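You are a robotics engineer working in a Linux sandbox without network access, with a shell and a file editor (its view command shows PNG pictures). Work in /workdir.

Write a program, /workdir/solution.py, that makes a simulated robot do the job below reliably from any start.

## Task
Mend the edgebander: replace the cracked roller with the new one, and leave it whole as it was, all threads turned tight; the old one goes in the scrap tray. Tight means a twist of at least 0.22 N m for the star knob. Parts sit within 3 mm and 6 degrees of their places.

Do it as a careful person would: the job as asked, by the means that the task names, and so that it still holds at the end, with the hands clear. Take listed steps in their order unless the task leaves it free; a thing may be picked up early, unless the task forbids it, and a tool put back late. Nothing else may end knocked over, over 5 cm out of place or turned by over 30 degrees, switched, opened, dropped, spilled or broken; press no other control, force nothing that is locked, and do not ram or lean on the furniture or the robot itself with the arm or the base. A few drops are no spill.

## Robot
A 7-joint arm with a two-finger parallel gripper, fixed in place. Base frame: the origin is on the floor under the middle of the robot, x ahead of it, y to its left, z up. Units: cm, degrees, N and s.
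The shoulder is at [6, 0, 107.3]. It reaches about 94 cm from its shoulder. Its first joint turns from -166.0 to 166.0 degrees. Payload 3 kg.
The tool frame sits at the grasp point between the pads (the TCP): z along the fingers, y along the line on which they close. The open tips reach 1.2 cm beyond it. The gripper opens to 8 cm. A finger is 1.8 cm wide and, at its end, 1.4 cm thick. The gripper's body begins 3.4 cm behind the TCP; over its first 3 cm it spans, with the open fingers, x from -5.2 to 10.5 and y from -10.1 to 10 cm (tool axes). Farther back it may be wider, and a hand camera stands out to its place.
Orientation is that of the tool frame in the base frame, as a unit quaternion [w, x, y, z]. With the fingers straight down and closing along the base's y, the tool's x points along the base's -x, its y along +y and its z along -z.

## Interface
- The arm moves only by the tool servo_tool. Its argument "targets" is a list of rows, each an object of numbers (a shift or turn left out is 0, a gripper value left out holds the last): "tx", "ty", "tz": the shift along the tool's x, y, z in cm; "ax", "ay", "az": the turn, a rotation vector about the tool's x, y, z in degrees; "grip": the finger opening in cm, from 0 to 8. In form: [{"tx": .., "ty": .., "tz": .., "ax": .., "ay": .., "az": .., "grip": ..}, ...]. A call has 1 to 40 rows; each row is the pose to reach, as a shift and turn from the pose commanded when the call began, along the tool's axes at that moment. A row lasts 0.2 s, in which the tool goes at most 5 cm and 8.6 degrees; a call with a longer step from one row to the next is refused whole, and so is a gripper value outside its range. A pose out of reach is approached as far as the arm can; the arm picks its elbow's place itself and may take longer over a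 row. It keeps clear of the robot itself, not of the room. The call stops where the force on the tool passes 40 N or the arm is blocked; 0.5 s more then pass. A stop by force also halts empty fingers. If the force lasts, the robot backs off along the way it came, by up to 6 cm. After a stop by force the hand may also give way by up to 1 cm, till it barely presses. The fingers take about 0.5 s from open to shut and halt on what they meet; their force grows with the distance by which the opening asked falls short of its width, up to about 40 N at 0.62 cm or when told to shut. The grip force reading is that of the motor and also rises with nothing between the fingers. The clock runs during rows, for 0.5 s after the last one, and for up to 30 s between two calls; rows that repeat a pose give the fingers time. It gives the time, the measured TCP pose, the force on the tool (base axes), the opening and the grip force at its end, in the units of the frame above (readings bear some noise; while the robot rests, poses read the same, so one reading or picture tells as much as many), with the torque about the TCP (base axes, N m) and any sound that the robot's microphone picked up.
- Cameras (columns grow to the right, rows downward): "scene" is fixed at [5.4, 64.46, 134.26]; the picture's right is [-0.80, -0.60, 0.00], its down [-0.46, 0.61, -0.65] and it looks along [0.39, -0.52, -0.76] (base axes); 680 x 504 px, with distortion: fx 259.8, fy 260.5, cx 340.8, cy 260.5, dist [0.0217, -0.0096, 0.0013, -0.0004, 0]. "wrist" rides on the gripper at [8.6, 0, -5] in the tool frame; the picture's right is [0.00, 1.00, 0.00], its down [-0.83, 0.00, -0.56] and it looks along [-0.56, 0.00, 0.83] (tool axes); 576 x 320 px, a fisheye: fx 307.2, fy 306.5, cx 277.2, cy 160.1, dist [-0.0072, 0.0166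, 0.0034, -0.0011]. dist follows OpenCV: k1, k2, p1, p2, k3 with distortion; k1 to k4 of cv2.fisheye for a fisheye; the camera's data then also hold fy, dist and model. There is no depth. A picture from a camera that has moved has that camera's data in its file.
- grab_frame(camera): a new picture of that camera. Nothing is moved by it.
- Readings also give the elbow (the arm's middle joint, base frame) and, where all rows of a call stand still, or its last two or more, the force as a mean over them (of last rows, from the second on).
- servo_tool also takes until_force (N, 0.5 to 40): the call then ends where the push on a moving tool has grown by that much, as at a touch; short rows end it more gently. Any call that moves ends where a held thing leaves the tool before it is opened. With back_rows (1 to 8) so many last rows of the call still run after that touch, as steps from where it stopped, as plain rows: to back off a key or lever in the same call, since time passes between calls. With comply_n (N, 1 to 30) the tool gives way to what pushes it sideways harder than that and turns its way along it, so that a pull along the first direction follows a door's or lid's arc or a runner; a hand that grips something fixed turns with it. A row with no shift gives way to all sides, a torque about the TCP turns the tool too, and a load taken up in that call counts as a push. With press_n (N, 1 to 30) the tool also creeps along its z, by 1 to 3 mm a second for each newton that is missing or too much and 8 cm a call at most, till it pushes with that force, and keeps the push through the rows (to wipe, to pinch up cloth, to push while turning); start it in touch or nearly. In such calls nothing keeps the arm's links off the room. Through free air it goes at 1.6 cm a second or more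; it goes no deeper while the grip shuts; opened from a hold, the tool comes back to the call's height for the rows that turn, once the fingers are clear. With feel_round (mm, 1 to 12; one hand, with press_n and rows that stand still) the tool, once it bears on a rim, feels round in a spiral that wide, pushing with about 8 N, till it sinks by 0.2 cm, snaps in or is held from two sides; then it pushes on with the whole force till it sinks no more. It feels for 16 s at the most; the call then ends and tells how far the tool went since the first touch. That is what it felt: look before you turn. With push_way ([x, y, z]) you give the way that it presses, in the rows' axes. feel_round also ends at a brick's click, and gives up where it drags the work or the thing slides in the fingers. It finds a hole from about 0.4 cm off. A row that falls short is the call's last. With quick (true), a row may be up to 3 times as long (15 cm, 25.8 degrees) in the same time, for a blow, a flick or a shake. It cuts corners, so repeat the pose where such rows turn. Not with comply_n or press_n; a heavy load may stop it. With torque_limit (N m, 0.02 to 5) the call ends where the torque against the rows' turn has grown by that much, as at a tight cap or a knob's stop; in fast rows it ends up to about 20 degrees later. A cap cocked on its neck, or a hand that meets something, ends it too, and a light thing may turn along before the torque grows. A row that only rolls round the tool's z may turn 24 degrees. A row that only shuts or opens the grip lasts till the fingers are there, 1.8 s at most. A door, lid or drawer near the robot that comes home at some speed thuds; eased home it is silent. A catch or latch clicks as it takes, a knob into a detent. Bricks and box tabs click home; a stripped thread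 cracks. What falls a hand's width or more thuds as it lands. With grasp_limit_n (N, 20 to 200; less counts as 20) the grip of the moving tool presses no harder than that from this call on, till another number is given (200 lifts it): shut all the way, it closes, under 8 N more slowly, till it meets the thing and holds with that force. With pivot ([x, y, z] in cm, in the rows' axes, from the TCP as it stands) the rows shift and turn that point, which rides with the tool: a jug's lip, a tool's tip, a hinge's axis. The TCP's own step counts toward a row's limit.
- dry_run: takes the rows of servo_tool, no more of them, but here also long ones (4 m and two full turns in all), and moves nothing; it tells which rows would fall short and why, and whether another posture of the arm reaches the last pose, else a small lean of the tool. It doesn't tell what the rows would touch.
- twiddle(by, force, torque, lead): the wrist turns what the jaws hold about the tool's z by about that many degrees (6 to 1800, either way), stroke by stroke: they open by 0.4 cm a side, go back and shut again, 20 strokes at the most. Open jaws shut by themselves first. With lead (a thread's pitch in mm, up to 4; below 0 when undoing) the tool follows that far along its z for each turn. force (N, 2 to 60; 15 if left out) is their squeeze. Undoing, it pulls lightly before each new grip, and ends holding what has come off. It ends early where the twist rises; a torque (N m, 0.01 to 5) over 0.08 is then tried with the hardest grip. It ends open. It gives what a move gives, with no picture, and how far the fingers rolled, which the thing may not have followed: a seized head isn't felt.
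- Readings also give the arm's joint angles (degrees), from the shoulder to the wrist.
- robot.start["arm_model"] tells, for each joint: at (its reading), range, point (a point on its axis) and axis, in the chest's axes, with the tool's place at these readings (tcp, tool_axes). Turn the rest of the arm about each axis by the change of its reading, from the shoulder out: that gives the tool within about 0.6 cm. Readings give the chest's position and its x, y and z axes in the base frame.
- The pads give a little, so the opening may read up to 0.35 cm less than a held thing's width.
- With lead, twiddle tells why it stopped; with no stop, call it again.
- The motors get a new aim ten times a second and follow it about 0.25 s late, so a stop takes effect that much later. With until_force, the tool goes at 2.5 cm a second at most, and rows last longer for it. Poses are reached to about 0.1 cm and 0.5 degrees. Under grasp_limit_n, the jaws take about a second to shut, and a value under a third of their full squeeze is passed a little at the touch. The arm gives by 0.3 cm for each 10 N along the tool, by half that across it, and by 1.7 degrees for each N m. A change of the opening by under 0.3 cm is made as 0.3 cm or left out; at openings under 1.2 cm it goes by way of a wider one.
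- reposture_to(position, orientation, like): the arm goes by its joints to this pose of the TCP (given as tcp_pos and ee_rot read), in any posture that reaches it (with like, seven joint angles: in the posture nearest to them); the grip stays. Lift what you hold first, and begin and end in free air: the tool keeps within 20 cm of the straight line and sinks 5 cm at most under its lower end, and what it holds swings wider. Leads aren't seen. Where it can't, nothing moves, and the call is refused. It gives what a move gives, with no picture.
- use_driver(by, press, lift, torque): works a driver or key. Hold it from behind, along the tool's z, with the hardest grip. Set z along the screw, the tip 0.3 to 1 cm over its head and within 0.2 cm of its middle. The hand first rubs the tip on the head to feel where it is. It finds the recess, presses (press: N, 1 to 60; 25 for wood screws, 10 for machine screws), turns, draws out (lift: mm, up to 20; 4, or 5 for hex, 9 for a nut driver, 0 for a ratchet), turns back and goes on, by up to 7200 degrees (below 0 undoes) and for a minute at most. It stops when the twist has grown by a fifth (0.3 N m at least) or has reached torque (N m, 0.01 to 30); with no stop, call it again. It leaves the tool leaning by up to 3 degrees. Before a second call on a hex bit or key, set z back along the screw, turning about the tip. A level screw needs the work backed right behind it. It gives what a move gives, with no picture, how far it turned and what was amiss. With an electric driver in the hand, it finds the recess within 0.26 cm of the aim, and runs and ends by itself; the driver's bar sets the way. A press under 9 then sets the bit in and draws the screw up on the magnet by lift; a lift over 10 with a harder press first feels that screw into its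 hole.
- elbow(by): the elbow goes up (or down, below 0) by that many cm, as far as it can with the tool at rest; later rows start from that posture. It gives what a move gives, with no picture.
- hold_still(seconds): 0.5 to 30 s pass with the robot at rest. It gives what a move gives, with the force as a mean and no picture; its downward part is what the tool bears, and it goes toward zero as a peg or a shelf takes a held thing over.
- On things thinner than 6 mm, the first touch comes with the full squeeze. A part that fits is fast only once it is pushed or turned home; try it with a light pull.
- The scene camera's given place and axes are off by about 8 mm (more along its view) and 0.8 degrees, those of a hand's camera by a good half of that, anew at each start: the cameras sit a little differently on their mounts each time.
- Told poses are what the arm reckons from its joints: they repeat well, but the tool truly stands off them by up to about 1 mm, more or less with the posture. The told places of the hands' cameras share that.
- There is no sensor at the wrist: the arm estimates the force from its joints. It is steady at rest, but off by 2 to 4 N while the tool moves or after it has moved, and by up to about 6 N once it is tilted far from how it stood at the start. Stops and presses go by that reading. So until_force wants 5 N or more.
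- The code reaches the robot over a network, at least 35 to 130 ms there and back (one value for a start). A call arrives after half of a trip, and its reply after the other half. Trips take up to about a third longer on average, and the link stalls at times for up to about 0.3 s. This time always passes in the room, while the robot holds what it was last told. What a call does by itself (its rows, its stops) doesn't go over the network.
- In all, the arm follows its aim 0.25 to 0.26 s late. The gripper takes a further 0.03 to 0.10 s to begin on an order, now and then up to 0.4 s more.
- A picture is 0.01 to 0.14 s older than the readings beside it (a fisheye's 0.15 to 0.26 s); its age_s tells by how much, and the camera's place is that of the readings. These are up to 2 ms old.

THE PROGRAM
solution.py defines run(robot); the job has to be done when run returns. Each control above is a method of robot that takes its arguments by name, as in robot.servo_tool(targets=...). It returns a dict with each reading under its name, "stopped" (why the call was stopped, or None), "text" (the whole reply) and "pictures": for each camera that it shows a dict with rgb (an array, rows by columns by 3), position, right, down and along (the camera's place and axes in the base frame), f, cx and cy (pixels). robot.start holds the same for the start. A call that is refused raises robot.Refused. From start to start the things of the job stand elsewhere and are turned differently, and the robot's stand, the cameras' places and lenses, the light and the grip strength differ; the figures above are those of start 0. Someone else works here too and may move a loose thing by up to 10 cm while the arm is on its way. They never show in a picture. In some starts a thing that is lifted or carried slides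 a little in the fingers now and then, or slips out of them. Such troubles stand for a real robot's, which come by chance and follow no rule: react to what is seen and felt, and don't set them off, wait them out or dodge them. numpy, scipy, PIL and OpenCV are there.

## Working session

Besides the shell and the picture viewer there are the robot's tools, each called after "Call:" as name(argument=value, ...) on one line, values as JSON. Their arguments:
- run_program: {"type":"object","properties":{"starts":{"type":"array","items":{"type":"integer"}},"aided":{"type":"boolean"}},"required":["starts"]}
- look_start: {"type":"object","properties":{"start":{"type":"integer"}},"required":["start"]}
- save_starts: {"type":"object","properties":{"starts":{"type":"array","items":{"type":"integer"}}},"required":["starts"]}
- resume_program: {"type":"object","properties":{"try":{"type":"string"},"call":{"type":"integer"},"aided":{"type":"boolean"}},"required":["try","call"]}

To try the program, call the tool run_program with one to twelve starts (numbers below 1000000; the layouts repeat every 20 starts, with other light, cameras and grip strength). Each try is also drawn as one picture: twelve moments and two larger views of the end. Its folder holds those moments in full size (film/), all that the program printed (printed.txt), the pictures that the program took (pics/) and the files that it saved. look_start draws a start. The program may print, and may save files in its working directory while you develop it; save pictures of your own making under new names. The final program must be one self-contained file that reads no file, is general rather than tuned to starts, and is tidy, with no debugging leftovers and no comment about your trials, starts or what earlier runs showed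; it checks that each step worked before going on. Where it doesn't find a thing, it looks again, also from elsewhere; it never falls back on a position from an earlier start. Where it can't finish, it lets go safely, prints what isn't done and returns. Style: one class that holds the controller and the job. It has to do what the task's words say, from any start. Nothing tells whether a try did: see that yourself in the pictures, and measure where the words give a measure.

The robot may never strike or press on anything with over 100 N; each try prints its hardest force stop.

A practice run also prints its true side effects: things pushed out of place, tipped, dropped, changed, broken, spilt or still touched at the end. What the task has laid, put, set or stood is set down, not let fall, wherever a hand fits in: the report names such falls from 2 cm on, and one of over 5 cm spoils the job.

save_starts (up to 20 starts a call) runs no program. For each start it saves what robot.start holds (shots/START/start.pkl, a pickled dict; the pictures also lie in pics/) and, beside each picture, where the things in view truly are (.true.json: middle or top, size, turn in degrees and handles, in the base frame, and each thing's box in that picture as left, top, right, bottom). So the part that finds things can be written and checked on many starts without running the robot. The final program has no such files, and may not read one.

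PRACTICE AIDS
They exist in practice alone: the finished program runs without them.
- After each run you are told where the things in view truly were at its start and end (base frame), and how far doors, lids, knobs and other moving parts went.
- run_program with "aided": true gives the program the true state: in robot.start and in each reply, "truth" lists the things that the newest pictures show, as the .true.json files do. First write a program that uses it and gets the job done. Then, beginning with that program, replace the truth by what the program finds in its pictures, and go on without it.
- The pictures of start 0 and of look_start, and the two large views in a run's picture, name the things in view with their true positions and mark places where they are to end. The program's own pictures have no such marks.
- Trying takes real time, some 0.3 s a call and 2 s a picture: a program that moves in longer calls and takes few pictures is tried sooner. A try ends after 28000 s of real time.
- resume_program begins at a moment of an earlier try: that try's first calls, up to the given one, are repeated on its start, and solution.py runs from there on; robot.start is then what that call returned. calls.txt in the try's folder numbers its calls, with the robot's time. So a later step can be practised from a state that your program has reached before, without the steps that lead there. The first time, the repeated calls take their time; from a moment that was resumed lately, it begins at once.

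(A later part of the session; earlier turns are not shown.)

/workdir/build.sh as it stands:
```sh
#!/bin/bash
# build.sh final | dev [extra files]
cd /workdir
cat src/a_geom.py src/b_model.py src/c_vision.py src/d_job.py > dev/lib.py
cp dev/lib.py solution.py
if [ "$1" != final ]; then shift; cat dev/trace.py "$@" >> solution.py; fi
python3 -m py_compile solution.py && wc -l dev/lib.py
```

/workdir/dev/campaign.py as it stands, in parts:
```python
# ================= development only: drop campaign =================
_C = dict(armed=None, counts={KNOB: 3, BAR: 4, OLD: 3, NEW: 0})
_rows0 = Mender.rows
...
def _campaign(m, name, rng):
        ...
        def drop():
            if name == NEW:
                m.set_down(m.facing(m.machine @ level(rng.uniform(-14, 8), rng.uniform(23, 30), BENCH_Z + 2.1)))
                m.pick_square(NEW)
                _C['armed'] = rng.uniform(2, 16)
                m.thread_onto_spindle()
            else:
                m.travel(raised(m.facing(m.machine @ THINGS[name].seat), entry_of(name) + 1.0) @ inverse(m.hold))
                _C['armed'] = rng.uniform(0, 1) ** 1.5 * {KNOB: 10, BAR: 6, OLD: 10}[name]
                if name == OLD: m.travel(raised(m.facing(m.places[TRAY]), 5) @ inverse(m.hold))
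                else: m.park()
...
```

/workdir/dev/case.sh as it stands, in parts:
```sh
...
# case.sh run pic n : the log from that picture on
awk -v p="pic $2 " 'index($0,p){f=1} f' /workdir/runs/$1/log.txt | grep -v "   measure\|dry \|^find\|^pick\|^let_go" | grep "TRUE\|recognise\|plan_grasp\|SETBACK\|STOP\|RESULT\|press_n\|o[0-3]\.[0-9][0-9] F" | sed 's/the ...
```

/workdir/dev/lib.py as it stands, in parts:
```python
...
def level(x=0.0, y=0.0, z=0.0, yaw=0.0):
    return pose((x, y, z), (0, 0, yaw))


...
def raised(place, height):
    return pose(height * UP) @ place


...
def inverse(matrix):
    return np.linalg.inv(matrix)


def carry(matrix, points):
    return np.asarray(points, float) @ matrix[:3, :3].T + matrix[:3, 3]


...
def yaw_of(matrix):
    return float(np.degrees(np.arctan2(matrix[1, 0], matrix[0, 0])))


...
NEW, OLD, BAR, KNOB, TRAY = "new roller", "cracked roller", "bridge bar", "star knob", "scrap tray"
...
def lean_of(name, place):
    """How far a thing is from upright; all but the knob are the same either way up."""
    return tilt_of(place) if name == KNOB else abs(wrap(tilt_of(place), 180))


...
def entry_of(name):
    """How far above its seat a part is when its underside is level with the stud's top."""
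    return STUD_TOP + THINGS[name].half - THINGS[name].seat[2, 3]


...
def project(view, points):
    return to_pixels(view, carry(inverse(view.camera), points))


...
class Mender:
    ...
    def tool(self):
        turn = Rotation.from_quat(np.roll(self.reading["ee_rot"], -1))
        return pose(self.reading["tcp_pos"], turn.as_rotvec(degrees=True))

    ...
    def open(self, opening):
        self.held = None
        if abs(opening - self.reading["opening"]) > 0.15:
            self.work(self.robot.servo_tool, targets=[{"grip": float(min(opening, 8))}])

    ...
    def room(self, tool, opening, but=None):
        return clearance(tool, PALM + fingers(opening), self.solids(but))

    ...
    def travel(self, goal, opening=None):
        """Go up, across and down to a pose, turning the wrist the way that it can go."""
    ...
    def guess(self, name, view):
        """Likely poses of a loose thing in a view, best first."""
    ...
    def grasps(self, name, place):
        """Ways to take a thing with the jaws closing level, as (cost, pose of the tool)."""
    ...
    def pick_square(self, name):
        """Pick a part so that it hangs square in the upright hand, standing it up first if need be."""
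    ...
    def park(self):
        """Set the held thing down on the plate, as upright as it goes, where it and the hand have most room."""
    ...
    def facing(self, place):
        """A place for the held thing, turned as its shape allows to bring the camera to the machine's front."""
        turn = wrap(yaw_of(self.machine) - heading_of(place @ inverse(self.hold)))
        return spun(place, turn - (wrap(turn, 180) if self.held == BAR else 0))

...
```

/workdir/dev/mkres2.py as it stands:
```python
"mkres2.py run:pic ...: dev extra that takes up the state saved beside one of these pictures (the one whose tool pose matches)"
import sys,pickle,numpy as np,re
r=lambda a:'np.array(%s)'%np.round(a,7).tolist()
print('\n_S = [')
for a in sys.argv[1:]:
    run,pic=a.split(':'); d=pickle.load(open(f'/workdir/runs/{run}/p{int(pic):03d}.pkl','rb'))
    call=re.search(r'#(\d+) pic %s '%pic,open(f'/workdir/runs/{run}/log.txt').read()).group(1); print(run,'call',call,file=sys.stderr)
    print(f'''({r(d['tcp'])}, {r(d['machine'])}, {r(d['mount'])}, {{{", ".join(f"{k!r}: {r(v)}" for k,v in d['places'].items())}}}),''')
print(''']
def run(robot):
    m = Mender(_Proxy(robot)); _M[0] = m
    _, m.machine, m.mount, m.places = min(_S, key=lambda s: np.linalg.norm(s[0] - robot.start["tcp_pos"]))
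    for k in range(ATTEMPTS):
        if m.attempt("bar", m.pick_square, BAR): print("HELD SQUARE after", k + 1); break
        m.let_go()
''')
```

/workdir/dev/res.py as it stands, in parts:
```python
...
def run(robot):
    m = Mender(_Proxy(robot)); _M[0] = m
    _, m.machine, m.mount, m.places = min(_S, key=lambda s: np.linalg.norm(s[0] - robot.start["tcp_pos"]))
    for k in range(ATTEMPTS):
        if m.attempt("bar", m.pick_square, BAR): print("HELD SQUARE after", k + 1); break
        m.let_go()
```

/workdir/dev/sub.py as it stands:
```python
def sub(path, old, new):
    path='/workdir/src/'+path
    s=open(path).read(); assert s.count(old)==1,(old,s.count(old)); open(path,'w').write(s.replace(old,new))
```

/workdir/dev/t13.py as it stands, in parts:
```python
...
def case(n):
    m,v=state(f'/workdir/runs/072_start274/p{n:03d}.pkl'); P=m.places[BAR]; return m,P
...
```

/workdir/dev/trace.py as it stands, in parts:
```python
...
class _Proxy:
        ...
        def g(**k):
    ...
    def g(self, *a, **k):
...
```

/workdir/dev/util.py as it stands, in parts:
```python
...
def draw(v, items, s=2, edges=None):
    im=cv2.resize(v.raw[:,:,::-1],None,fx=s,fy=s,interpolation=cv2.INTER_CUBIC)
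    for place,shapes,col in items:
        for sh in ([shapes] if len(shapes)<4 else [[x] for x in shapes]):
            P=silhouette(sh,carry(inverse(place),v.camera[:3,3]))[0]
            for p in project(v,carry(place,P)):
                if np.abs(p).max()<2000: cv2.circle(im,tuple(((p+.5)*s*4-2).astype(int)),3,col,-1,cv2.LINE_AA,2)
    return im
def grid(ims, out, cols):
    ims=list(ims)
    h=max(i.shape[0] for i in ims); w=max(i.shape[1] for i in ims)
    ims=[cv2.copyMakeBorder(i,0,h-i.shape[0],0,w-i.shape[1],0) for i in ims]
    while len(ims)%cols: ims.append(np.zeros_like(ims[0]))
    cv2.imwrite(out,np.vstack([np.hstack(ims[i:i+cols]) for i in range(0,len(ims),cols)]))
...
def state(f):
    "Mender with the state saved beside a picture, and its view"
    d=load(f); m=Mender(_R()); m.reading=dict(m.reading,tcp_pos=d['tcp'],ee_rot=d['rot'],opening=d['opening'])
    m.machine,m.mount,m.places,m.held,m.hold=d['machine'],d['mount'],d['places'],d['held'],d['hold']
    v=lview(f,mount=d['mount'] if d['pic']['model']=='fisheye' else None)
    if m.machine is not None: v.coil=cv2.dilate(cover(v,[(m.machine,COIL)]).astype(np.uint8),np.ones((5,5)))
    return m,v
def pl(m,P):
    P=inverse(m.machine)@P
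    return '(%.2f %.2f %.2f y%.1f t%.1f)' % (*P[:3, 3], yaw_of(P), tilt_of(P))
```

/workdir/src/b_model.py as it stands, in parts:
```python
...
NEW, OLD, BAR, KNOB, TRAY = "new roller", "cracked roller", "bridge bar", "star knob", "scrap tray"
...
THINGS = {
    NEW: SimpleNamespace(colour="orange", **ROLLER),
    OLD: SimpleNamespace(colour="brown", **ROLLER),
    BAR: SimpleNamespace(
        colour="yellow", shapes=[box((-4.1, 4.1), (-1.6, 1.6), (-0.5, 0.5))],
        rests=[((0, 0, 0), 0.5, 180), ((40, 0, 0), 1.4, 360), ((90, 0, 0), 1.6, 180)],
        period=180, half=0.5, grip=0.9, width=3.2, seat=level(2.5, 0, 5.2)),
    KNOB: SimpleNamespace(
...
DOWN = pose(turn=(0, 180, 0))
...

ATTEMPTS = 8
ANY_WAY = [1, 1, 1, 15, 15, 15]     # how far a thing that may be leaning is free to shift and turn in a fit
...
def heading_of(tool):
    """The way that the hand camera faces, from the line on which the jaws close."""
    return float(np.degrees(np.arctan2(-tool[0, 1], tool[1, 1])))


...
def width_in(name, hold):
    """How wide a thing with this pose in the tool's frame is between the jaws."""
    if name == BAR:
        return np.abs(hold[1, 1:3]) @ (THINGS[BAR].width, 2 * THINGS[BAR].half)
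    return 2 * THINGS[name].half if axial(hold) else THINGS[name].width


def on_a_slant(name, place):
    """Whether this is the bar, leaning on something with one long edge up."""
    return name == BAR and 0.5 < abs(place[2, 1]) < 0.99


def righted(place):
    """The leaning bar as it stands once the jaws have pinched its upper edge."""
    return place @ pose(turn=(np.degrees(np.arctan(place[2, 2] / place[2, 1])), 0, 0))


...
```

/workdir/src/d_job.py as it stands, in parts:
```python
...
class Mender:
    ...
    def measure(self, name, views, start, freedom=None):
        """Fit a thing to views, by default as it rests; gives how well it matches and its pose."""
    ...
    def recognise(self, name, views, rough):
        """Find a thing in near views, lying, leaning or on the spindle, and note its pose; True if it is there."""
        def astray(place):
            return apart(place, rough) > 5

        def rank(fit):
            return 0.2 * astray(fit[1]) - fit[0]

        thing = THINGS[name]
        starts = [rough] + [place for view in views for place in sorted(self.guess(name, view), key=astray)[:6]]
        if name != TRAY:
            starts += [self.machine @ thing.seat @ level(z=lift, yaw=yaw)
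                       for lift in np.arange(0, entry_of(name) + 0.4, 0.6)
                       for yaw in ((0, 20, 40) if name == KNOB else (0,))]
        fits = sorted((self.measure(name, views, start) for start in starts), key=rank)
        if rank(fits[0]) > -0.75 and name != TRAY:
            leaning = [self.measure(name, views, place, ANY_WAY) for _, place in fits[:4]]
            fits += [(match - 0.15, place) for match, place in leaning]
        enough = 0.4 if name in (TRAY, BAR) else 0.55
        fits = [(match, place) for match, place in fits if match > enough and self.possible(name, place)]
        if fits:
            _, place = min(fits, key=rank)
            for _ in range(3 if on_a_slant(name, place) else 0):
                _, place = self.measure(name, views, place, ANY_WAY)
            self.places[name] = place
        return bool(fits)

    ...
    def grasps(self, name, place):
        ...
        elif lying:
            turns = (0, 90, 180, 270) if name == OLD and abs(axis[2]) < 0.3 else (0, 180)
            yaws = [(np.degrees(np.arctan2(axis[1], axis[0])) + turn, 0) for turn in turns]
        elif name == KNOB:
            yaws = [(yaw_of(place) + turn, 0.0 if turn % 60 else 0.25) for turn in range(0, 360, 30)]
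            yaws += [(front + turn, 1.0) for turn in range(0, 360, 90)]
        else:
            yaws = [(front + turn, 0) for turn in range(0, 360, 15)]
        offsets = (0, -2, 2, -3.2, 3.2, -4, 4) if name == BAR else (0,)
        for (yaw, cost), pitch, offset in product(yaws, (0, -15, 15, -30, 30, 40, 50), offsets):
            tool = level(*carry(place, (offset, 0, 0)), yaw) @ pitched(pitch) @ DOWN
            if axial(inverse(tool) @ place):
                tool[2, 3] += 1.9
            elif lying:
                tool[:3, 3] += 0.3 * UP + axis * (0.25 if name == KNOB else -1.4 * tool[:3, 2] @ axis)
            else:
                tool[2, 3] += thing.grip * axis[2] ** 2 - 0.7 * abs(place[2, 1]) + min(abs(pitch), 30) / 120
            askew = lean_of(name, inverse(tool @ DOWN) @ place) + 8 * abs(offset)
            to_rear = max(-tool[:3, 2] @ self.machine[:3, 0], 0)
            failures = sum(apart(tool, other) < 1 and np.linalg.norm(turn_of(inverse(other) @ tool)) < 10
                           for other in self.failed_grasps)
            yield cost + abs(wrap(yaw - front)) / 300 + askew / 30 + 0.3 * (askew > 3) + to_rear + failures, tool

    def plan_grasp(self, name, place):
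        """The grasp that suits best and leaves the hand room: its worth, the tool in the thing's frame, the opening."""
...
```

```bash
cd /workdir && f(){ grep -v "   measure\|dry \|^find\|^pick\|^let_go" runs/$1/log.txt | grep "$2" | sed 's/the force on the tool changed.*/touch/; s/ Tz.*q7 -\?[0-9]*//; s/^ *//; s/{.press_n[^}]*}/DRAG/; s/{.until_force.: \([0-9.]*\)}/uf\1/; s/servo t[0-9]* //; s/TRUE \(cracked\|star\|roller\).*//' | cut -c1-140 | head -$3; }; echo 081; f 081_start274 "TRUE bridge\|plan_grasp\|SETBACK\|STOP\|set_down\|o[0-3]\.[0-9][0-9] F" 14; echo 080; f 080_start274 "TRUE bridge\|plan_grasp\|SETBACK\|set_down\|recognise" 14; echo 078; f 078_start46 "TRUE bridge\|press_n" 16
```

```text
081
#1 pic 1 wrist 
plan_grasp [(0.92 6.05 3.74 y-88.5 t0.0) 4.67]
#13  (1.09 5.85 4.11 y-89.0 t0.1) o1.15 F[-0.7, -2.6, 11.6]  
#14 uf15 (0.97 5.86 4.72 y-88.8 t0.1) o0.94 F[-1.5, -0.7, 0.6]  
set_down [(-6.20 0.00 1.67 y160.3 t64.9)]
#16 uf15 (0.99 5.90 11.94 y-88.9 t0.1) o0.94 F[-1.8, -0.9, -1.2]  
#17  (-1.26 1.89 12.01 y-54.3 t12.5) o0.00 F[-1.2, 0.1, 0.8] STOP stopped in row 9: the held thing left the tool; the commanded pose is now 
#18  (-1.26 1.91 12.00 y-54.4 t12.5) o3.19 F[-1.2, 0.1, 0.8]  
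SETBACK in set_down : the bridge bar slipped out of the fingers
#19 uf15 (-1.33 1.92 13.98 y-54.4 t12.5) o3.19 F[-0.7, -0.7, 1.3]  
#20  (-1.31 1.91 17.88 y-54.4 t12.5) o3.19 F[-1.1, 0.4, 1.2]  
#24 pic 4 wrist TRUE bridge bar [-14.17   6.34  -1.94] y-22 t180
plan_grasp [(-14.12 6.36 -1.01 y-21.8 t0.0) 5.20]
#49  (-14.06 6.33 -1.02 y-22.3 t0.4) o3.12 F[-1.2, -1.0, 0.7]  
080
#2 pic 1 wrist 
plan_grasp [(2.48 4.19 2.35 y104.1 t15.0) 5.09]
set_down [(-6.20 4.00 1.68 y159.5 t64.8)]
#30 pic 4 wrist TRUE bridge bar [-6.05  4.54  1.56] y16 t90
recognise bridge bar (-6.02 4.49 1.59 y-23.4 t90.0)
plan_grasp [(-6.02 4.49 3.49 y-23.4 t0.0) 3.00]
set_down [(-6.20 0.00 1.67 y-0.2 t65.0)]
#58 pic 9 wrist TRUE bridge bar [-6.2   0.87  0.46] y1 t180
recognise bridge bar (-6.20 0.89 0.50 y0.8 t0.0)
plan_grasp [(-6.20 0.89 1.40 y0.8 t0.0) 5.20]
078
#1 pic 1 wrist 
#16 DRAG (5.25 -16.33 -0.21 y0.0 t0.3) o0.00 F[0.5, 3.7, 8.0]  
#21 pic 6 wrist TRUE bridge bar [  5.04 -16.43  -1.91] y3 t180
#31 DRAG (1.70 -16.40 -0.20 y0.0 t0.1) o0.00 F[1.0, 0.8, 7.2]  
#46 DRAG (-1.78 -16.38 -0.19 y0.2 t0.3) o0.00 F[2.4, 0.3, 8.7]  
#51 pic 12 wrist TRUE bridge bar [ -1.82 -16.5   -1.91] y3 t180
#61 DRAG (-5.19 -16.48 -0.21 y0.0 t0.0) o0.00 F[1.0, 1.7, 6.4]  
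#66 pic 15 wrist TRUE bridge bar [ -5.22 -16.36  -1.91] y3 t180
#76 DRAG (-8.51 -16.42 -0.20 y0.0 t0.0) o0.00 F[0.4, 3.4, 9.1]  
#81 pic 18 wrist TRUE bridge bar [ -8.61 -16.35  -1.91] y3 t180
#95 DRAG (-11.95 -16.32 -0.19 y0.2 t0.2) o0.00 F[1.1, 1.4, 7.4]  
#100 pic 21 wrist TRUE bridge bar [-12.   -16.35  -1.91] y3 t180
#128 pic 26 wrist TRUE bridge bar [-6.2  -4.05  0.49] y20 t180
```

```bash
cd /workdir && sed -i 's/^ATTEMPTS = 8/ATTEMPTS = 12/' src/b_model.py && awk -v p="pic 44 " 'index($0,p){f=1} f' runs/075_start43/log.txt | grep "TRUE star\|plan_grasp\|SETBACK\|set_down\|RESULT" | sed 's/^ *//; s/wrist//; s/TRUE \(cracked\|bridge\|roller\).*//' | cut -c1-110 | head -24; echo; awk -v p="pic 20 " 'index($0,p){f=1} f' runs/075_start41/log.txt | grep "measure\|inspect\|recognise\|SETBACK" | cut -c1-90 | head -14; cd dev; python3 - <<'EOF'
from util import *
ims=[]
for n in (20,21,22,25):
    m,v=state(f'/workdir/runs/075_start41/p{n:03d}.pkl'); m.places.pop(KNOB,None)
    print(n,pl(m,v.tool@DOWN),[pl(m,g) for g in m.guess(KNOB,v)[:3]])
    c=project(v,carry(m.machine,[(-10.65,-7.14,-0.96)]))[0].astype(int); x=int(np.clip(c[0]-70,0,430)); y=int(np.clip(c[1]-50,0,220))
    ims.append(cv2.resize(np.vstack([v.raw[y:y+100,x:x+140,::-1],np.repeat((v.colours['black'][y:y+100,x:x+140,None]*255).astype(np.uint8),3,2)]),None,fx=2,fy=2))
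grid(ims,'o.png',4)
EOF
```

```text
#201 pic 44  TRUE star knob [-3.91  9.63  1.05] y47 t180
plan_grasp [(-3.95 9.66 2.23 y-180.0 t50.0) 5.40]
set_down [(-6.20 -9.50 1.90 y-52.0 t100.1)]
SETBACK in set_down : the arm does not reach
set_down [(-6.20 -9.50 1.90 y-7.0 t100.1)]
#251 pic 51  TRUE star knob [-6.89 -9.26  1.45] y-131 t90
plan_grasp [(-6.71 -8.97 1.86 y47.8 t15.0) 5.40]
set_down [(-6.20 -9.50 1.52 y-0.4 t45.0)]
#281 pic 56  TRUE star knob [-5.9  -9.4   1.45] y134 t54
plan_grasp [(-5.73 -9.40 2.00 y-1.0 t15.0) 5.40]
set_down [(-6.20 -9.50 1.52 y-0.1 t35.9)]
#308 pic 61  TRUE star knob [-5.76 -9.4   1.45] y136 t54
plan_grasp [(-5.56 -9.36 1.89 y1.5 t15.0) 5.40]
set_down [(-6.20 -9.50 1.52 y0.4 t43.1)]
#336 pic 66  TRUE star knob [-5.83 -9.47  1.45] y136 t54
plan_grasp [(-5.69 -9.45 2.01 y1.6 t15.0) 5.40]
set_down [(-6.20 -9.50 1.52 y1.9 t35.8)]
#361 pic 71  TRUE star knob [-5.69 -9.47  1.45] y135 t54
plan_grasp [(-5.54 -9.51 1.91 y1.7 t15.0) 5.40]
set_down [(-6.20 -9.50 1.52 y-0.3 t43.2)]
#389 pic 76  TRUE star knob [-5.9  -9.54  1.45] y135 t54
plan_grasp [(-5.69 -9.48 1.93 y0.2 t15.0) 5.40]
set_down [(-6.20 -9.50 1.52 y2.7 t36.0)]
#413 pic 81  TRUE star knob [-5.69 -9.47  1.45] y136 t54

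   measure star knob 0.00 (-4.55 -7.06 9.78 y30.6 t0.1)
inspect [star knob (-4.55 -7.06 9.78 y30.6 t0.1)]
   measure star knob 0.54 (-10.44 -6.84 -0.94 y-34.1 t58.0)
   measure star knob 0.59 (-10.75 -7.13 -1.26 y-14.1 t0.0)
   measure star knob 0.40 (-10.37 -7.00 -1.25 y155.2 t180.0)
   measure star knob 0.33 (-0.69 -0.69 1.45 y45.2 t58.0)
   measure star knob 0.33 (-10.36 -7.12 -0.84 y-7.1 t90.0)
   measure star knob 0.58 (-0.41 -0.59 1.56 y-112.1 t90.0)
   measure star knob 0.50 (-10.71 -7.37 -0.93 y112.7 t58.0)
   measure star knob 0.60 (-10.61 -7.05 -1.25 y170.3 t180.0)
   measure star knob 0.59 (-10.77 -7.14 -1.26 y-14.6 t0.0)
   measure star knob 0.58 (-10.44 -7.06 -0.84 y-175.0 t90.0)
   measure star knob 0.56 (-10.45 -7.04 -0.94 y-172.8 t58.0)
   measure star knob 0.35 (-10.07 -6.93 -1.25 y-38.3 t0.0)
20 (-4.59 -7.01 17.79 y0.2 t0.4) ['(-10.47 -6.90 -0.94 y-24.9 t58.0)', '(-10.40 -6.93 -1.25 y155.1 t180.0)', '(-10.45 -6.94 -1.25 y-4.9 t0.0)']
21 (-4.60 -11.07 17.74 y-0.3 t0.3) ['(-10.36 -6.68 -0.94 y-24.9 t58.0)', '(-10.29 -6.75 -1.25 y-14.9 t0.0)', '(-10.21 -6.61 -1.25 y165.1 t180.0)']
22 (-4.53 -3.13 17.75 y0.1 t0.2) ['(-10.58 -7.15 -0.94 y115.1 t58.0)', '(-10.55 -7.05 -1.25 y175.1 t180.0)', '(-10.61 -6.95 -1.25 y-14.9 t0.0)']
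25 (-10.03 22.02 24.02 y-0.0 t0.0) ['(-10.85 -6.40 -0.84 y-24.9 t90.0)', '(-10.84 -6.60 -0.94 y35.1 t58.0)', '(-10.64 -6.59 -1.25 y-14.9 t0.0)']
```

View /workdir/dev/o.png

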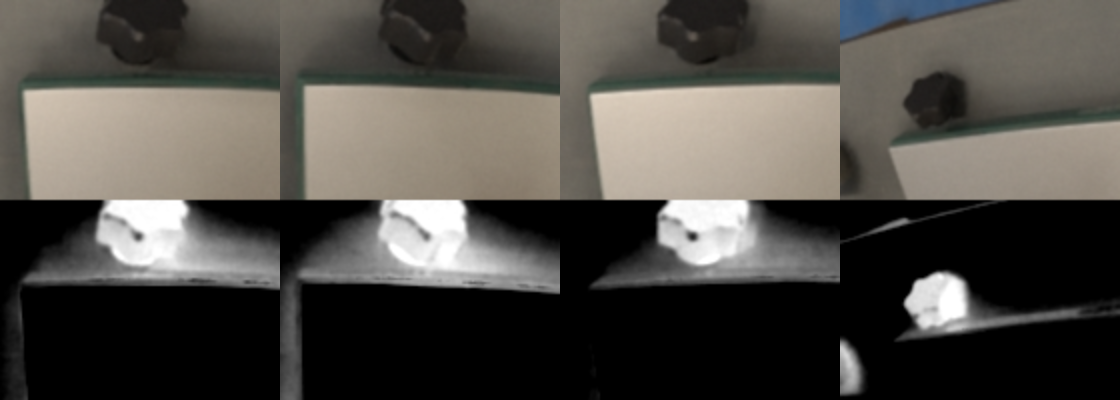

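```bash
cd /workdir && awk -v p="pic 56 " 'index($0,p){f=1} f' runs/075_start43/log.txt | grep -v "   measure" | sed 's/ F\[.*q7/ q7/; s/^ *//' | cut -c1-150 | awk '/dry/{d[$0]++; next} {for(k in d) print d[k] "x " k; delete d; print}' | sed -n 1,32p; cd dev; python3 - <<'EOF'
from util import *
m,v=state('/workdir/runs/075_start43/p059.pkl'); P=m.places[KNOB]; print(pl(m,P), (inverse(m.machine)@P)[:3,2].round(2),{k:pl(m,p) for k,p in m.places.items()})
for cost,tool in sorted(m.grasps(KNOB,P),key=lambda g:g[0])[:8]:
    print(round(cost,2),pl(m,tool@DOWN),(inverse(m.machine)@tool)[:3,2].round(2),round(lean_of(KNOB,inverse(tool@DOWN)@P)),round(m.room(raised(tool,.3),4.4,KNOB),2))
EOF
```

```text
#281 pic 56 wrist TRUE star knob [-5.9  -9.4   1.45] y134 t54
inspect [star knob (-6.21 -9.45 1.52 y-0.5 t44.9)]
#282 servo t602  (-6.21 -13.44 11.00 y-0.3 t0.3) o7.96 q7 14  
#283 pic 57 wrist
#284 servo t604  (-6.26 -5.51 11.00 y0.1 t0.4) o7.96 q7 22  
#285 pic 58 wrist
recognise star knob (-5.92 -9.39 1.55 y-1.3 t50.7)
plan_grasp [(-5.73 -9.40 2.00 y-1.0 t15.0) 5.40]
#287 servo t610  (-6.27 -5.50 10.99 y0.1 t0.3) o5.37 q7 22  
#288 servo t611  (-5.70 -9.39 10.93 y-0.7 t14.9) o5.37 q7 26  
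#289 servo t613 {'until_force': 10} (-5.73 -9.36 7.56 y-1.1 t15.0) o5.37 q7 40  
#290 pic 59 wrist
#291 servo t616 {'until_force': 8} (-5.64 -9.36 4.52 y-0.9 t15.3) o5.37 q7 57  
#292 pic 60 wrist
#293 servo t618 {'until_force': 8} (-5.85 -9.38 1.94 y-0.9 t14.8) o5.37 q7 67  
#294 servo t619  (-5.71 -9.39 1.92 y-0.5 t15.0) o5.37 q7 66  
#295 servo t620  (-5.82 -9.33 2.04 y-0.3 t14.8) o5.37 q7 66  
#296 servo t621  (-5.75 -9.42 1.94 y-0.9 t15.3) o5.37 q7 68  
#297 servo t623  (-5.75 -9.42 1.93 y-0.9 t15.3) o3.47 q7 68  
#298 servo t624 {'until_force': 15} (-5.80 -9.41 2.94 y-0.9 t15.3) o3.47 q7 64  
park []
set_down [(-6.20 -9.50 1.52 y-0.1 t35.9)]
#300 servo t627 {'until_force': 15} (-5.78 -9.41 3.48 y-0.8 t15.2) o3.47 q7 62  
#301 servo t628  (-6.07 -9.54 3.45 y-0.1 t29.8) o3.47 q7 108  
#302 servo t631 {'until_force': 6.0} (-6.08 -9.42 1.97 y-0.1 t29.8) o3.47 q7 93 STOP stopped in row 13: the force on the tool changed by as much as wa
#303 servo t632  (-6.08 -9.42 1.97 y-0.1 t29.8) o4.66 q7 93  
#304 servo t634  (-6.09 -9.48 4.93 y-0.1 t29.8) o4.66 q7 92  
pick [star knob]
find [star knob]
#305 servo t637 {'until_force': 15} (-6.09 -9.48 11.09 y-0.1 t29.8) o4.66 q7 89  
#306 servo t638  (-6.09 -9.48 11.10 y-0.1 t29.8) o7.96 q7 89  
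#307 servo t640  (-6.19 -9.45 10.92 y0.1 t0.4) o7.96 q7 20  
(-5.92 -9.39 1.55 y-1.3 t50.7) [ 0.77 -0.01  0.63] {'cracked roller': '(0.00 -0.00 2.50 y-0.0 t0.0)', 'bridge bar': '(2.50 0.00 5.20 y-0.0 t0.0)', 'new roller': '(-12.76 21.22 -0.27 y-44.8 t0.0)', 'scrap tray': '(-4.63 32.10 -1.05 y10.9 t0.0)', 'star knob': '(-5.92 -9.39 1.55 y-1.3 t50.7)'}
0.79 (-5.73 -9.40 2.00 y-1.0 t50.0) [-0.77  0.01 -0.64] 1 -2.42
1.3 (-5.73 -9.40 2.00 y-1.0 t40.0) [-0.64  0.01 -0.77] 11 -2.07
1.49 (-5.73 -9.40 2.00 y-1.0 t30.0) [-0.5   0.01 -0.87] 21 -1.64
1.75 (-5.73 -9.40 2.00 y-1.0 t15.0) [-0.26  0.   -0.97] 36 -0.45
1.99 (-5.73 -9.40 2.00 y-1.0 t0.0) [ 0. -0. -1.] 51 0.55
2.09 (-5.73 -9.40 2.00 y179.0 t30.0) [-0.5   0.01 -0.87] 21 -1.64
2.34 (-5.73 -9.40 2.00 y179.0 t15.0) [-0.26  0.   -0.97] 36 -0.45
2.49 (-5.73 -9.40 2.00 y-1.0 t15.0) [ 0.26 -0.   -0.97] 66 0.93
```

```bash
cd /workdir/dev && python3 - <<'EOF'
from sub import sub
sub('d_job.py', '''                    to_rear = max(-tool[:3, 2] @ self.machine[:3, 0], 0)
                    worth = 10''', '''                    to_rear = np.maximum(self.machine[:3, 0] @ np.column_stack([-tool[:3, 2], place[:3, 2]]), 0).sum()
                    worth = 10''')
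EOF
python3 mkres2.py 075_start43:56 | sed 's/m.pick_square, BAR/m.pick_square, KNOB/; s/range(ATTEMPTS)/range(2)/' > res.py; cd .. && ./build.sh dev dev/res.py
```

```text
1229 dev/lib.py075_start43 call 281
```

Call:
resume_program(try="075_start43", call=281, aided=true)

```text
start 43: the program ran to its end; ended at 671 s after 45 calls; force stops 0; side effects: eb knob is still touched; picture: runs/082_start43/film.png
truly, at the start (base frame, cm): roller middle [14.6, 43.3, 76.1], turned -104.0 degrees; bridge bar middle [40.4, 39.0, 81.6], turned -45.0 degrees; star knob middle [38.6, 37.2, 83.2], turned -45.0 degrees; cracked roller middle [38.6, 37.2, 78.9], turned -45.0 degrees; scrap top [12.7, 56.7, 74.4], turned -124.0 degrees; scrap tray middle [12.7, 56.7, 75.4], turned -124.0 degrees
truly, at the end (base frame, cm): roller middle [14.6, 43.3, 76.1], turned -104.0 degrees; bridge bar middle [40.4, 39.0, 81.6], turned -45.0 degrees; star knob middle [27.9, 38.7, 78.6], turned 30.0 degrees; cracked roller middle [38.6, 37.2, 78.9], turned -45.0 degrees; scrap top [12.7, 56.7, 74.4], turned -124.0 degrees; scrap tray middle [12.7, 56.7, 75.4], turned -124.0 degrees; screw foot middle [48.3, 17.5, 75.6], turned -45.0 degrees; screw foot middle [54.3, 23.5, 75.6], turned -45.0 degrees; screw foot middle [60.3, 29.5, 75.6], turned -45.0 degrees; edgebander leaflet middle [46.2, 68.5, 87.3], turned -43.0 degrees; leg socket middle [54.2, 11.5, 75.7], turned -51.0 degrees; screw foot middle [66.3, 35.5, 75.6], turned -45.0 degrees; leg socket middle [60.2, 17.5, 75.7], turned -47.0 degrees; leg socket middle [66.3, 23.5, 75.7], turned -43.0 degrees
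HELD SQUARE after 1
```

```bash
cd /workdir/dev && python3 - <<'EOF'
from sub import sub
sub('b_model.py', '''((90, 0, 0), 1.6, 180)],
        period=180, half=0.5''', '''((90, 0, 0), 1.6, 180), ((0, 72, 0), 4.05, 360)],
        period=180, half=0.5''')
sub('b_model.py', '''def righted(place):''', '''def on_end(name, place):
    """Whether this is the bar, propped up with one end high."""
    return name == BAR and abs(place[2, 0]) > 0.6


def righted(place):''')
sub('d_job.py', '''        if name == BAR:
            yaws = [(yaw_of(place) + turn, 0) for turn in (0, 180)]
''', '''        offsets = (0, -2, 2, -3.2, 3.2, -4, 4) if name == BAR else (0,)
        if on_end(name, place):
            yaws = [(heading_of(place) + turn, 0) for turn in (0, 180)]
            offsets = [offset for offset in offsets if offset * place[2, 0] > 0]
        elif name == BAR:
            yaws = [(yaw_of(place) + turn, 0) for turn in (0, 180)]
''')
sub('d_job.py', '''        offsets = (0, -2, 2, -3.2, 3.2, -4, 4) if name == BAR else (0,)
        for (yaw''', '''        for (yaw''')
sub('d_job.py', '''range(3 if on_a_slant(name, place) else 0)''', '''range(3 if on_a_slant(name, place) or on_end(name, place) else 0)''')
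EOF
cd .. && ./build.sh dev && cd dev && python3 - <<'EOF'
from util import *
import time
m,v=state('/workdir/runs/075_start47/p058.pkl'); m,v2=state('/workdir/runs/075_start47/p059.pkl')
m.places.pop(BAR,None)
print([pl(m,g) for g in m.guess(BAR,v)[:3]],[pl(m,g) for g in m.guess(BAR,v2)[:3]])
t=time.time(); ok=m.recognise(BAR,[v,v2],m.machine@level(0.76,0.8,8.2)); print(ok,time.time()-t)
if ok:
    P=m.places[BAR]; print(pl(m,P),(inverse(m.machine)@P)[:3,:3].round(2),m.measure(BAR,[v,v2],P)[0]); w,g,op=m.plan_grasp(BAR,P); print(w,None if g is None else (pl(m,P@g@DOWN),op))
    grid([draw(x,[(P,THINGS[BAR].shapes,(0,0,255))],s=2)[200:520,380:800] for x in (v,v2)],'o.png',2)
EOF
```

```text
1237 dev/lib.py
['(5.72 -1.40 4.05 y-64.9 t72.0)', '(8.31 -0.60 1.60 y25.1 t90.0)', '(10.00 -0.36 -0.80 y35.1 t90.0)'] ['(10.44 -3.08 -0.80 y5.1 t90.0)', '(5.86 -1.49 4.05 y-64.9 t72.0)', '(10.67 -3.30 -1.00 y-4.9 t40.0)']
True 5.314609527587891
(5.79 -1.46 3.98 y-70.9 t73.2) [[ 0.09  0.95  0.3 ]
 [-0.27  0.32 -0.91]
 [-0.96  0.    0.29]] 0.889273356401384
-1.588740297048644 ('(5.60 -0.92 6.21 y-71.5 t50.0)', np.float64(5.200864179876319))
```

View /workdir/dev/o.png

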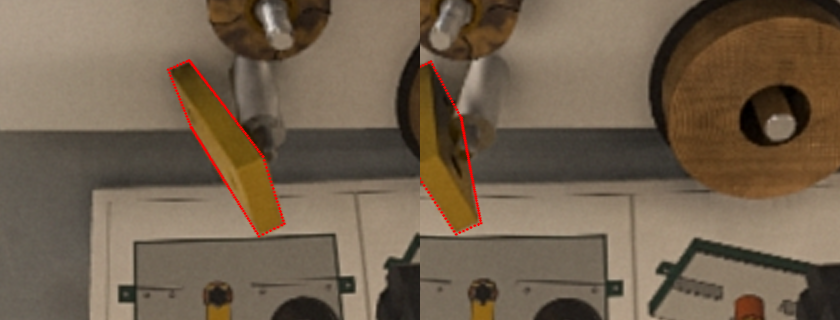

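```bash
cd /workdir/dev && python3 mkres2.py 075_start47:57 | sed 's/range(ATTEMPTS)/range(4)/' > res.py; cd .. && ./build.sh dev dev/res.py
```

```text
1237 dev/lib.py075_start47 call 273
```

Call:
resume_program(try="075_start47", call=273, aided=true)

```text
start 47: the program ran to its end; ended at 664 s after 47 calls; force stops 0; side effects: eb bridge is still touched; picture: runs/083_start47/film.png
truly, at the start (base frame, cm): roller middle [29.4, 49.8, 76.1], turned -14.0 degrees; bridge bar middle [51.0, 35.4, 81.6], turned -45.0 degrees; star knob middle [49.2, 33.7, 83.2], turned -45.0 degrees; cracked roller middle [49.2, 33.7, 78.9], turned -45.0 degrees; scrap top [21.2, 62.2, 74.4], turned -45.0 degrees
truly, at the end (base frame, cm): roller middle [29.4, 49.8, 76.1], turned -14.0 degrees; bridge bar middle [42.0, 32.0, 77.9], turned -65.0 degrees; star knob middle [51.6, 22.5, 77.5], turned 105.0 degrees; cracked roller middle [49.2, 33.7, 78.9], turned -45.0 degrees; scrap top [21.2, 62.2, 74.4], turned -45.0 degrees; screw foot middle [58.9, 14.0, 75.6], turned -45.0 degrees; screw foot middle [64.9, 20.0, 75.6], turned -45.0 degrees; edgebander leaflet middle [55.4, 59.0, 87.3], turned -43.0 degrees; screw foot middle [70.9, 26.0, 75.6], turned -45.0 degrees; leg socket middle [64.8, 8.0, 75.7], turned -51.0 degrees; leg socket middle [70.8, 14.0, 75.7], turned -47.0 degrees; screw foot middle [76.9, 32.0, 75.6], turned -45.0 degrees; scrap tray middle [21.2, 62.2, 75.4], turned -45.0 degrees; leg socket middle [76.9, 20.0, 75.7], turned -43.0 degrees; leg socket middle [82.9, 26.1, 75.7], turned -39.0 degrees
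HELD SQUARE after 1
```

```bash
cd /workdir && d=$(ls -d runs/*_start47 | tail -1); grep -v "   measure\|dry \|^find\|^pick\|^let_go" $d/log.txt | grep "TRUE bridge\|plan_grasp\|SETBACK\|STOP\|set_down\|recognise" | sed 's/the force on the tool changed.*/touch/; s/ Tz.*q7 -\?[0-9]*//; s/^ *//; s/servo t[0-9]* //; s/TRUE \(cracked\|star\|roller\).*//' | cut -c1-140 | head -20
```

```text
#1 pic 1 wrist 
recognise bridge bar (5.74 -1.47 4.07 y-69.9 t73.3)
recognise bridge bar (5.76 -1.42 4.00 y-70.7 t73.4)
plan_grasp [(5.57 -0.88 6.24 y-71.0 t50.0) 5.20]
set_down [(-6.20 4.00 1.10 y-19.8 t8.4)]
#27 {'until_force': 6.0} (-8.35 4.78 1.38 y-20.1 t15.3) o3.20 F[2.7, 1.0, 0.5] STOP stopped in row 14: touch
#33 pic 8 wrist TRUE bridge bar [-6.11  3.97  0.47] y-20 t0
recognise bridge bar (-6.27 3.95 0.50 y-20.0 t0.0)
plan_grasp [(-6.27 3.95 1.40 y-20.0 t0.0) 5.20]
```

```bash
cd /workdir && python3 - <<'EOF'
s=open('dev/campaign.py').read()
s=s.replace("counts={KNOB: 3, BAR: 4, OLD: 3, NEW: 0}","counts={KNOB: 0, BAR: 6, OLD: 2, NEW: 0}")
s=s.replace("""            else:
                m.travel(raised(m.facing(m.machine @ THINGS[name].seat), entry_of(name) + 1.0)""","""            elif name == BAR and rng.random() < 0.5:
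                m.park(); m.pick_square(BAR)
                _C['armed'] = rng.uniform(0.6, 8)
                m.travel(raised(m.facing(m.machine @ THINGS[name].seat), entry_of(name) + 1.7) @ inverse(m.hold))
            else:
                m.travel(raised(m.facing(m.machine @ THINGS[name].seat), entry_of(name) + 1.0)""")
open('dev/campaign2.py','w').write(s)
EOF
./build.sh dev dev/campaign2.py; mkdir -p dev/src_v8; cp src/*.py dev/src_v8/
```

```text
1237 dev/lib.py
```

Call:
run_program(starts=[48,49,50,51,52,53], aided=true)

```text
start 48: the program ran to its end; ended at 1081 s after 519 calls; force stops 3, the hardest at 40 N; side effects: eb roller old was dropped, not set down; picture: runs/084_start48/film.png
truly, at the start (base frame, cm): roller middle [60.2, 17.1, 76.1], turned 44.0 degrees; bridge bar middle [66.1, -11.0, 81.6], turned -90.0 degrees; star knob middle [63.6, -11.0, 83.2], turned -90.0 degrees; cracked roller middle [63.6, -11.0, 78.9], turned -90.0 degrees; scrap top [64.0, 29.0, 74.4], turned -90.0 degrees; screw foot middle [56.5, -31.8, 75.6], turned -90.0 degrees; leg socket middle [56.5, -40.2, 75.7], turned -96.0 degrees; screw foot middle [65.0, -31.8, 75.6], turned -90.0 degrees; leg socket middle [65.0, -40.2, 75.7], turned -92.0 degrees; screw foot middle [73.5, -31.8, 75.6], turned -90.0 degrees
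truly, at the end (base frame, cm): roller middle [60.2, 17.1, 76.1], turned 44.0 degrees; bridge bar middle [61.6, -8.3, 78.0], turned -43.0 degrees; star knob middle [57.5, -20.6, 77.5], turned 120.0 degrees; cracked roller middle [65.7, -9.1, 78.4], turned 46.0 degrees; scrap top [64.0, 29.0, 74.4], turned -90.0 degrees; screw foot middle [65.0, -31.8, 75.6], turned -90.0 degrees; screw foot middle [73.5, -31.8, 75.6], turned -90.0 degrees; screw foot middle [56.5, -31.8, 75.6], turned -90.0 degrees; screw foot middle [82.0, -31.8, 75.6], turned -90.0 degrees; leg socket middle [65.0, -40.2, 75.7], turned -92.0 degrees; leg socket middle [73.5, -40.2, 75.7], turned -88.0 degrees; leg socket middle [56.5, -40.2, 75.7], turned -96.0 degrees; leg socket middle [82.0, -40.2, 75.7], turned -84.0 degrees; scrap tray middle [64.0, 29.0, 75.4], turned -90.0 degrees; edgebander leaflet middle [97.8, 19.1, 87.3], turned -84.0 degrees

start 49: the program ran to its end; ended at 635 s after 259 calls; force stops 0; side effects: none; picture: runs/084_start49/film.png
truly, at the start (base frame, cm): roller middle [39.6, 58.5, 76.1], turned -85.0 degrees; bridge bar middle [54.5, 39.0, 81.6], turned -45.0 degrees; star knob middle [52.7, 37.2, 83.2], turned -45.0 degrees; cracked roller middle [52.7, 37.2, 78.9], turned -45.0 degrees; scrap top [24.7, 65.8, 74.4], turned -45.0 degrees
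truly, at the end (base frame, cm): roller middle [39.6, 58.5, 76.1], turned -85.0 degrees; bridge bar middle [49.4, 42.8, 77.2], turned -116.0 degrees; star knob middle [55.1, 26.0, 77.5], turned 105.0 degrees; cracked roller middle [24.4, 65.4, 76.5], turned -135.0 degrees; scrap top [24.7, 65.8, 74.4], turned -45.0 degrees; scrap tray middle [24.7, 65.8, 75.4], turned -45.0 degrees; edgebander leaflet middle [54.5, 73.6, 87.3], turned -38.0 degrees

start 50: the program ran to its end; ended at 2341 s after 1424 calls; force stops 0; side effects: none; picture: runs/084_start50/film.png
truly, at the start (base frame, cm): roller middle [39.7, 67.9, 76.1], turned -3.0 degrees; bridge bar middle [47.4, 46.1, 81.6], turned -45.0 degrees; star knob middle [45.7, 44.3, 83.2], turned -45.0 degrees; cracked roller middle [45.7, 44.3, 78.9], turned -45.0 degrees; scrap top [17.6, 72.8, 74.4], turned -45.0 degrees; screw foot middle [55.4, 24.6, 75.6], turned -45.0 degrees; leg socket middle [61.3, 18.6, 75.7], turned -51.0 degrees; screw foot middle [61.4, 30.6, 75.6], turned -45.0 degrees; leg socket middle [67.3, 24.6, 75.7], turned -47.0 degrees; screw foot middle [67.4, 36.6, 75.6], turned -45.0 degrees; leg socket middle [73.3, 30.6, 75.7], turned -43.0 degrees
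truly, at the end (base frame, cm): roller middle [39.7, 67.9, 76.1], turned -3.0 degrees; bridge bar middle [38.5, 42.8, 76.9], turned -65.0 degrees; star knob middle [47.9, 33.2, 77.5], turned 164.0 degrees; cracked roller middle [17.8, 73.5, 76.5], turned 48.0 degrees; scrap top [17.6, 72.8, 74.4], turned -45.0 degrees; scrap tray middle [17.6, 72.8, 75.4], turned -45.0 degrees; edgebander leaflet middle [58.5, 77.2, 87.3], turned -32.0 degrees

start 51: the program ran to its end; ended at 2887 s after 1717 calls; force stops 0; side effects: none; picture: runs/084_start51/film.png
truly, at the start (base frame, cm): roller middle [-0.5, 56.4, 76.1], turned 128.0 degrees; bridge bar middle [33.3, 39.0, 81.6], turned -45.0 degrees; star knob middle [31.5, 37.2, 83.2], turned -45.0 degrees; cracked roller middle [31.5, 37.2, 78.9], turned -45.0 degrees; scrap top [3.5, 65.8, 74.4], turned -45.0 degrees; scrap tray middle [3.5, 65.8, 75.4], turned -45.0 degrees
truly, at the end (base frame, cm): roller middle [-0.5, 56.4, 76.1], turned 128.0 degrees; bridge bar middle [24.2, 35.6, 76.9], turned 116.0 degrees; star knob middle [33.9, 26.1, 77.5], turned 165.0 degrees; cracked roller middle [3.4, 65.6, 76.5], turned -135.0 degrees; scrap top [3.5, 65.8, 74.4], turned -45.0 degrees; scrap tray middle [3.5, 65.8, 75.4], turned -45.0 degrees; edgebander leaflet middle [41.7, 71.7, 87.3], turned -60.0 degrees

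start 52: the program ran to its end; ended at 703 s after 344 calls; force stops 0; side effects: eb roller old was dropped, not set down; picture: runs/084_start52/film.png
truly, at the start (base frame, cm): roller middle [20.5, 55.4, 76.1], turned 50.0 degrees; bridge bar middle [51.0, 42.5, 81.6], turned -45.0 degrees; star knob middle [49.2, 40.7, 83.2], turned -45.0 degrees; cracked roller middle [49.2, 40.7, 78.9], turned -45.0 degrees; scrap top [31.6, 65.4, 74.4], turned 154.0 degrees
truly, at the end (base frame, cm): roller middle [20.5, 55.4, 76.1], turned 50.0 degrees; bridge bar middle [33.4, 46.9, 76.9], turned 110.0 degrees; star knob middle [51.7, 29.7, 77.5], turned 165.0 degrees; cracked roller middle [88.7, 75.1, 76.1], turned -142.0 degrees; scrap top [31.6, 65.4, 74.4], turned 154.0 degrees; scrap tray middle [31.6, 65.4, 75.4], turned 154.0 degrees; screw foot middle [58.9, 21.0, 75.6], turned -45.0 degrees

start 53: the program ran to its end; ended at 1244 s after 654 calls; force stops 3, the hardest at 40 N; side effects: none; picture: runs/084_start53/film.png
truly, at the start (base frame, cm): roller middle [19.9, 46.4, 76.1], turned 120.0 degrees; bridge bar middle [47.4, 39.0, 81.6], turned -45.0 degrees; star knob middle [45.7, 37.2, 83.2], turned -45.0 degrees; cracked roller middle [45.7, 37.2, 78.9], turned -45.0 degrees; scrap top [17.7, 65.8, 74.4], turned -45.0 degrees; edgebander leaflet middle [55.2, 67.8, 87.3], turned -39.0 degrees
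truly, at the end (base frame, cm): roller middle [19.9, 46.4, 76.1], turned 120.0 degrees; bridge bar middle [32.8, 41.3, 76.9], turned 134.0 degrees; star knob middle [48.0, 26.1, 77.5], turned 165.0 degrees; cracked roller middle [18.0, 65.9, 76.5], turned -133.0 degrees; scrap top [17.7, 65.8, 74.4], turned -45.0 degrees; scrap tray middle [17.7, 65.8, 75.4], turned -45.0 degrees; edgebander leaflet middle [56.6, 69.7, 87.3], turned -35.0 degrees
```

```bash
cd /workdir && r=$(ls runs | tail -1 | cut -c1-3); echo $r; python3 dev/results.py $r | cut -c1-170
```

```text
084
48 bar (-2.81 2.40 9.09 -> p47 [0.39 3.71 1.46] y5 t43 FAIL drag drag drag drag drag drag drag drag drag drag drag 
48 cracked (0.06 7.46 10.66 -> p74 [2.09 1.81 2.06] y136 t90 FAIL drag drag drag drag drag drag noroom drag noroom noroom noroom HARD3
49 bar (0.79 0.75 8.92 -> p26 [1.01 6.78 1.78] y-85 t25 FAIL drag noroom noroom noroom noroom noroom noroom noroom noroom noroom noroom 
50 bar (0.73 0.77 9.06 -> p23 [ 2.57 -0.08 5.85] y0 t6 FAIL  
51 bar (-0.90 1.52 9.17 -> p23 [3.2 5.26 0.67] y145 t177 OK2 drag 
51 bar (-4.54 3.19 9.05 -> p73 [-10.78 9.85 -0.43] y-170 t21 FAIL  
51 cracked (0.10 10.93 10.76 -> p245 [14.04 -4.55 -0.33] y-66 t90 OK2 blocked 
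52 bar (-0.95 1.50 9.21 -> p23 [-0.21 2.82 1.5 ] y72 t90 OK2 drag 
52 bar (-0.98 1.65 9.13 -> p38 [1.98 7.13 1.8 ] y-19 t14 FAIL the bridge bar found nothing t the bridge bar found nothing t blocked blocked 
52 cracked (0.36 2.56 10.67 -> p53 [52.12 -3.5 -0.4 ] y-97 t90 FAIL unseen unseen 
53 bar (2.06 0.23 8.97 -> p26 [3.32 5.53 0.78] y3 t6 OK3 drag blocked 
53 bar (-0.94 1.54 9.13 -> p39 [16.12 4.87 -1.92] y61 t180 OK6 drag blocked drag blocked HARD1
53 bar (-0.98 1.55 9.10 -> p62 [2.05 6.66 1.68] y-67 t141 OK2  
53 bar (2.50 0.07 8.98 -> p82 [0.99 6.87 2.08] y169 t17 OK4 moved drag blocked blocked 
53 bar (-5.74 3.66 9.15 -> p101 [6.28 3.54 0.48] y170 t180 FAIL blocked blocked HARD4
{'bridge bar': [12, 18], 'cracked roller': [8, 10]}
```

```bash
cd /workdir && cat > dev/case.sh <<'EOF'
#!/bin/bash
# case.sh run pic n : the gist of the log from that picture on
awk -v p="pic $2 " 'index($0,p){f=1} f' /workdir/runs/$1/log.txt | grep "TRUE bridge\|TRUE-HELD bridge\|recognise\|plan_grasp\|SETBACK\|RESULT\|press_n\|^set_down\|passed its limit${4:+\|$4}" | sed 's/the force on the tool changed.*/touch/; s/ Tz.*q7 -\?[0-9]*//; s/^ *//; s/{.press_n[^}]*}/DRAG/; s/{.until_force.: \([0-9.]*\)}/uf\1/; s/servo t[0-9]* //; s/ wrist//; s/TRUE cracked roller [^t]*t[0-9]*//; s/bridge bar //; s/SETBACK in //' | cut -c1-125 | head -$3
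EOF
echo "== 50"; dev/case.sh 084_start50 23 16; echo "== 51"; dev/case.sh 084_start51 73 16
```

```text
== 50
#102 pic 23 TRUE [ 2.57 -0.08  5.85] y0 t6
recognise (2.51 -0.04 5.84 y-0.0 t6.0)
plan_grasp [(2.51 -0.04 6.68 y-0.0 t0.0) 5.26]
set_down [(-6.20 4.00 0.50 y-20.3 t3.5)]
#130 pic 28 TRUE [-6.06  4.    0.45] y-20 t0
plan_grasp [(-6.10 4.02 1.34 y-19.8 t0.0) 5.26]
set_down [(-6.20 4.00 0.50 y-19.9 t3.7)]
#153 pic 31 TRUE [-6.13  4.07  0.45] y-20 t0
plan_grasp [(-6.19 4.02 1.33 y-19.9 t0.0) 5.26]
set_down [(-6.20 4.00 0.50 y-20.3 t3.6)]
#175 pic 34 TRUE [-6.2   4.    0.45] y-21 t0
plan_grasp [(-6.22 4.02 1.34 y-20.4 t0.0) 5.26]
set_down [(-6.20 4.00 0.50 y-19.7 t3.8)]
#198 pic 37 TRUE [-6.06  4.    0.45] y-20 t0
plan_grasp [(-6.10 4.04 1.34 y-19.4 t0.0) 5.26]
set_down [(-6.20 4.00 0.50 y-20.0 t3.7)]
== 51
#380 pic 73 TRUE [-10.78   9.85  -0.43] y-170 t21
recognise (-10.63 10.01 -0.67 y10.8 t29.1)
recognise (-10.67 9.91 -0.36 y12.0 t21.8)
plan_grasp [(-10.67 9.91 0.61 y12.0 t30.0) 5.27]
set_down [(-6.20 4.00 0.50 y-19.6 t4.5)]
#410 pic 80 TRUE [-6.35  4.1   0.47] y160 t0
plan_grasp [(-6.25 4.09 1.32 y-20.2 t0.0) 5.26]
set_down [(-6.20 4.00 0.50 y-20.0 t4.3)]
#430 pic 83 TRUE [-6.35  3.96  0.47] y160 t0
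plan_grasp [(-6.18 4.00 1.32 y-19.8 t0.0) 5.27]
set_down [(-6.20 4.00 0.50 y-19.9 t4.1)]
#451 pic 86 TRUE [-6.28  4.03  0.47] y160 t0
plan_grasp [(-6.15 4.06 1.31 y-19.9 t0.0) 5.27]
set_down [(-6.20 4.00 0.50 y-20.1 t4.4)]
plan_grasp [(-6.12 4.03 1.32 y-20.3 t0.0) 5.26]
set_down [(-6.20 4.00 0.50 y-20.0 t4.1)]
```

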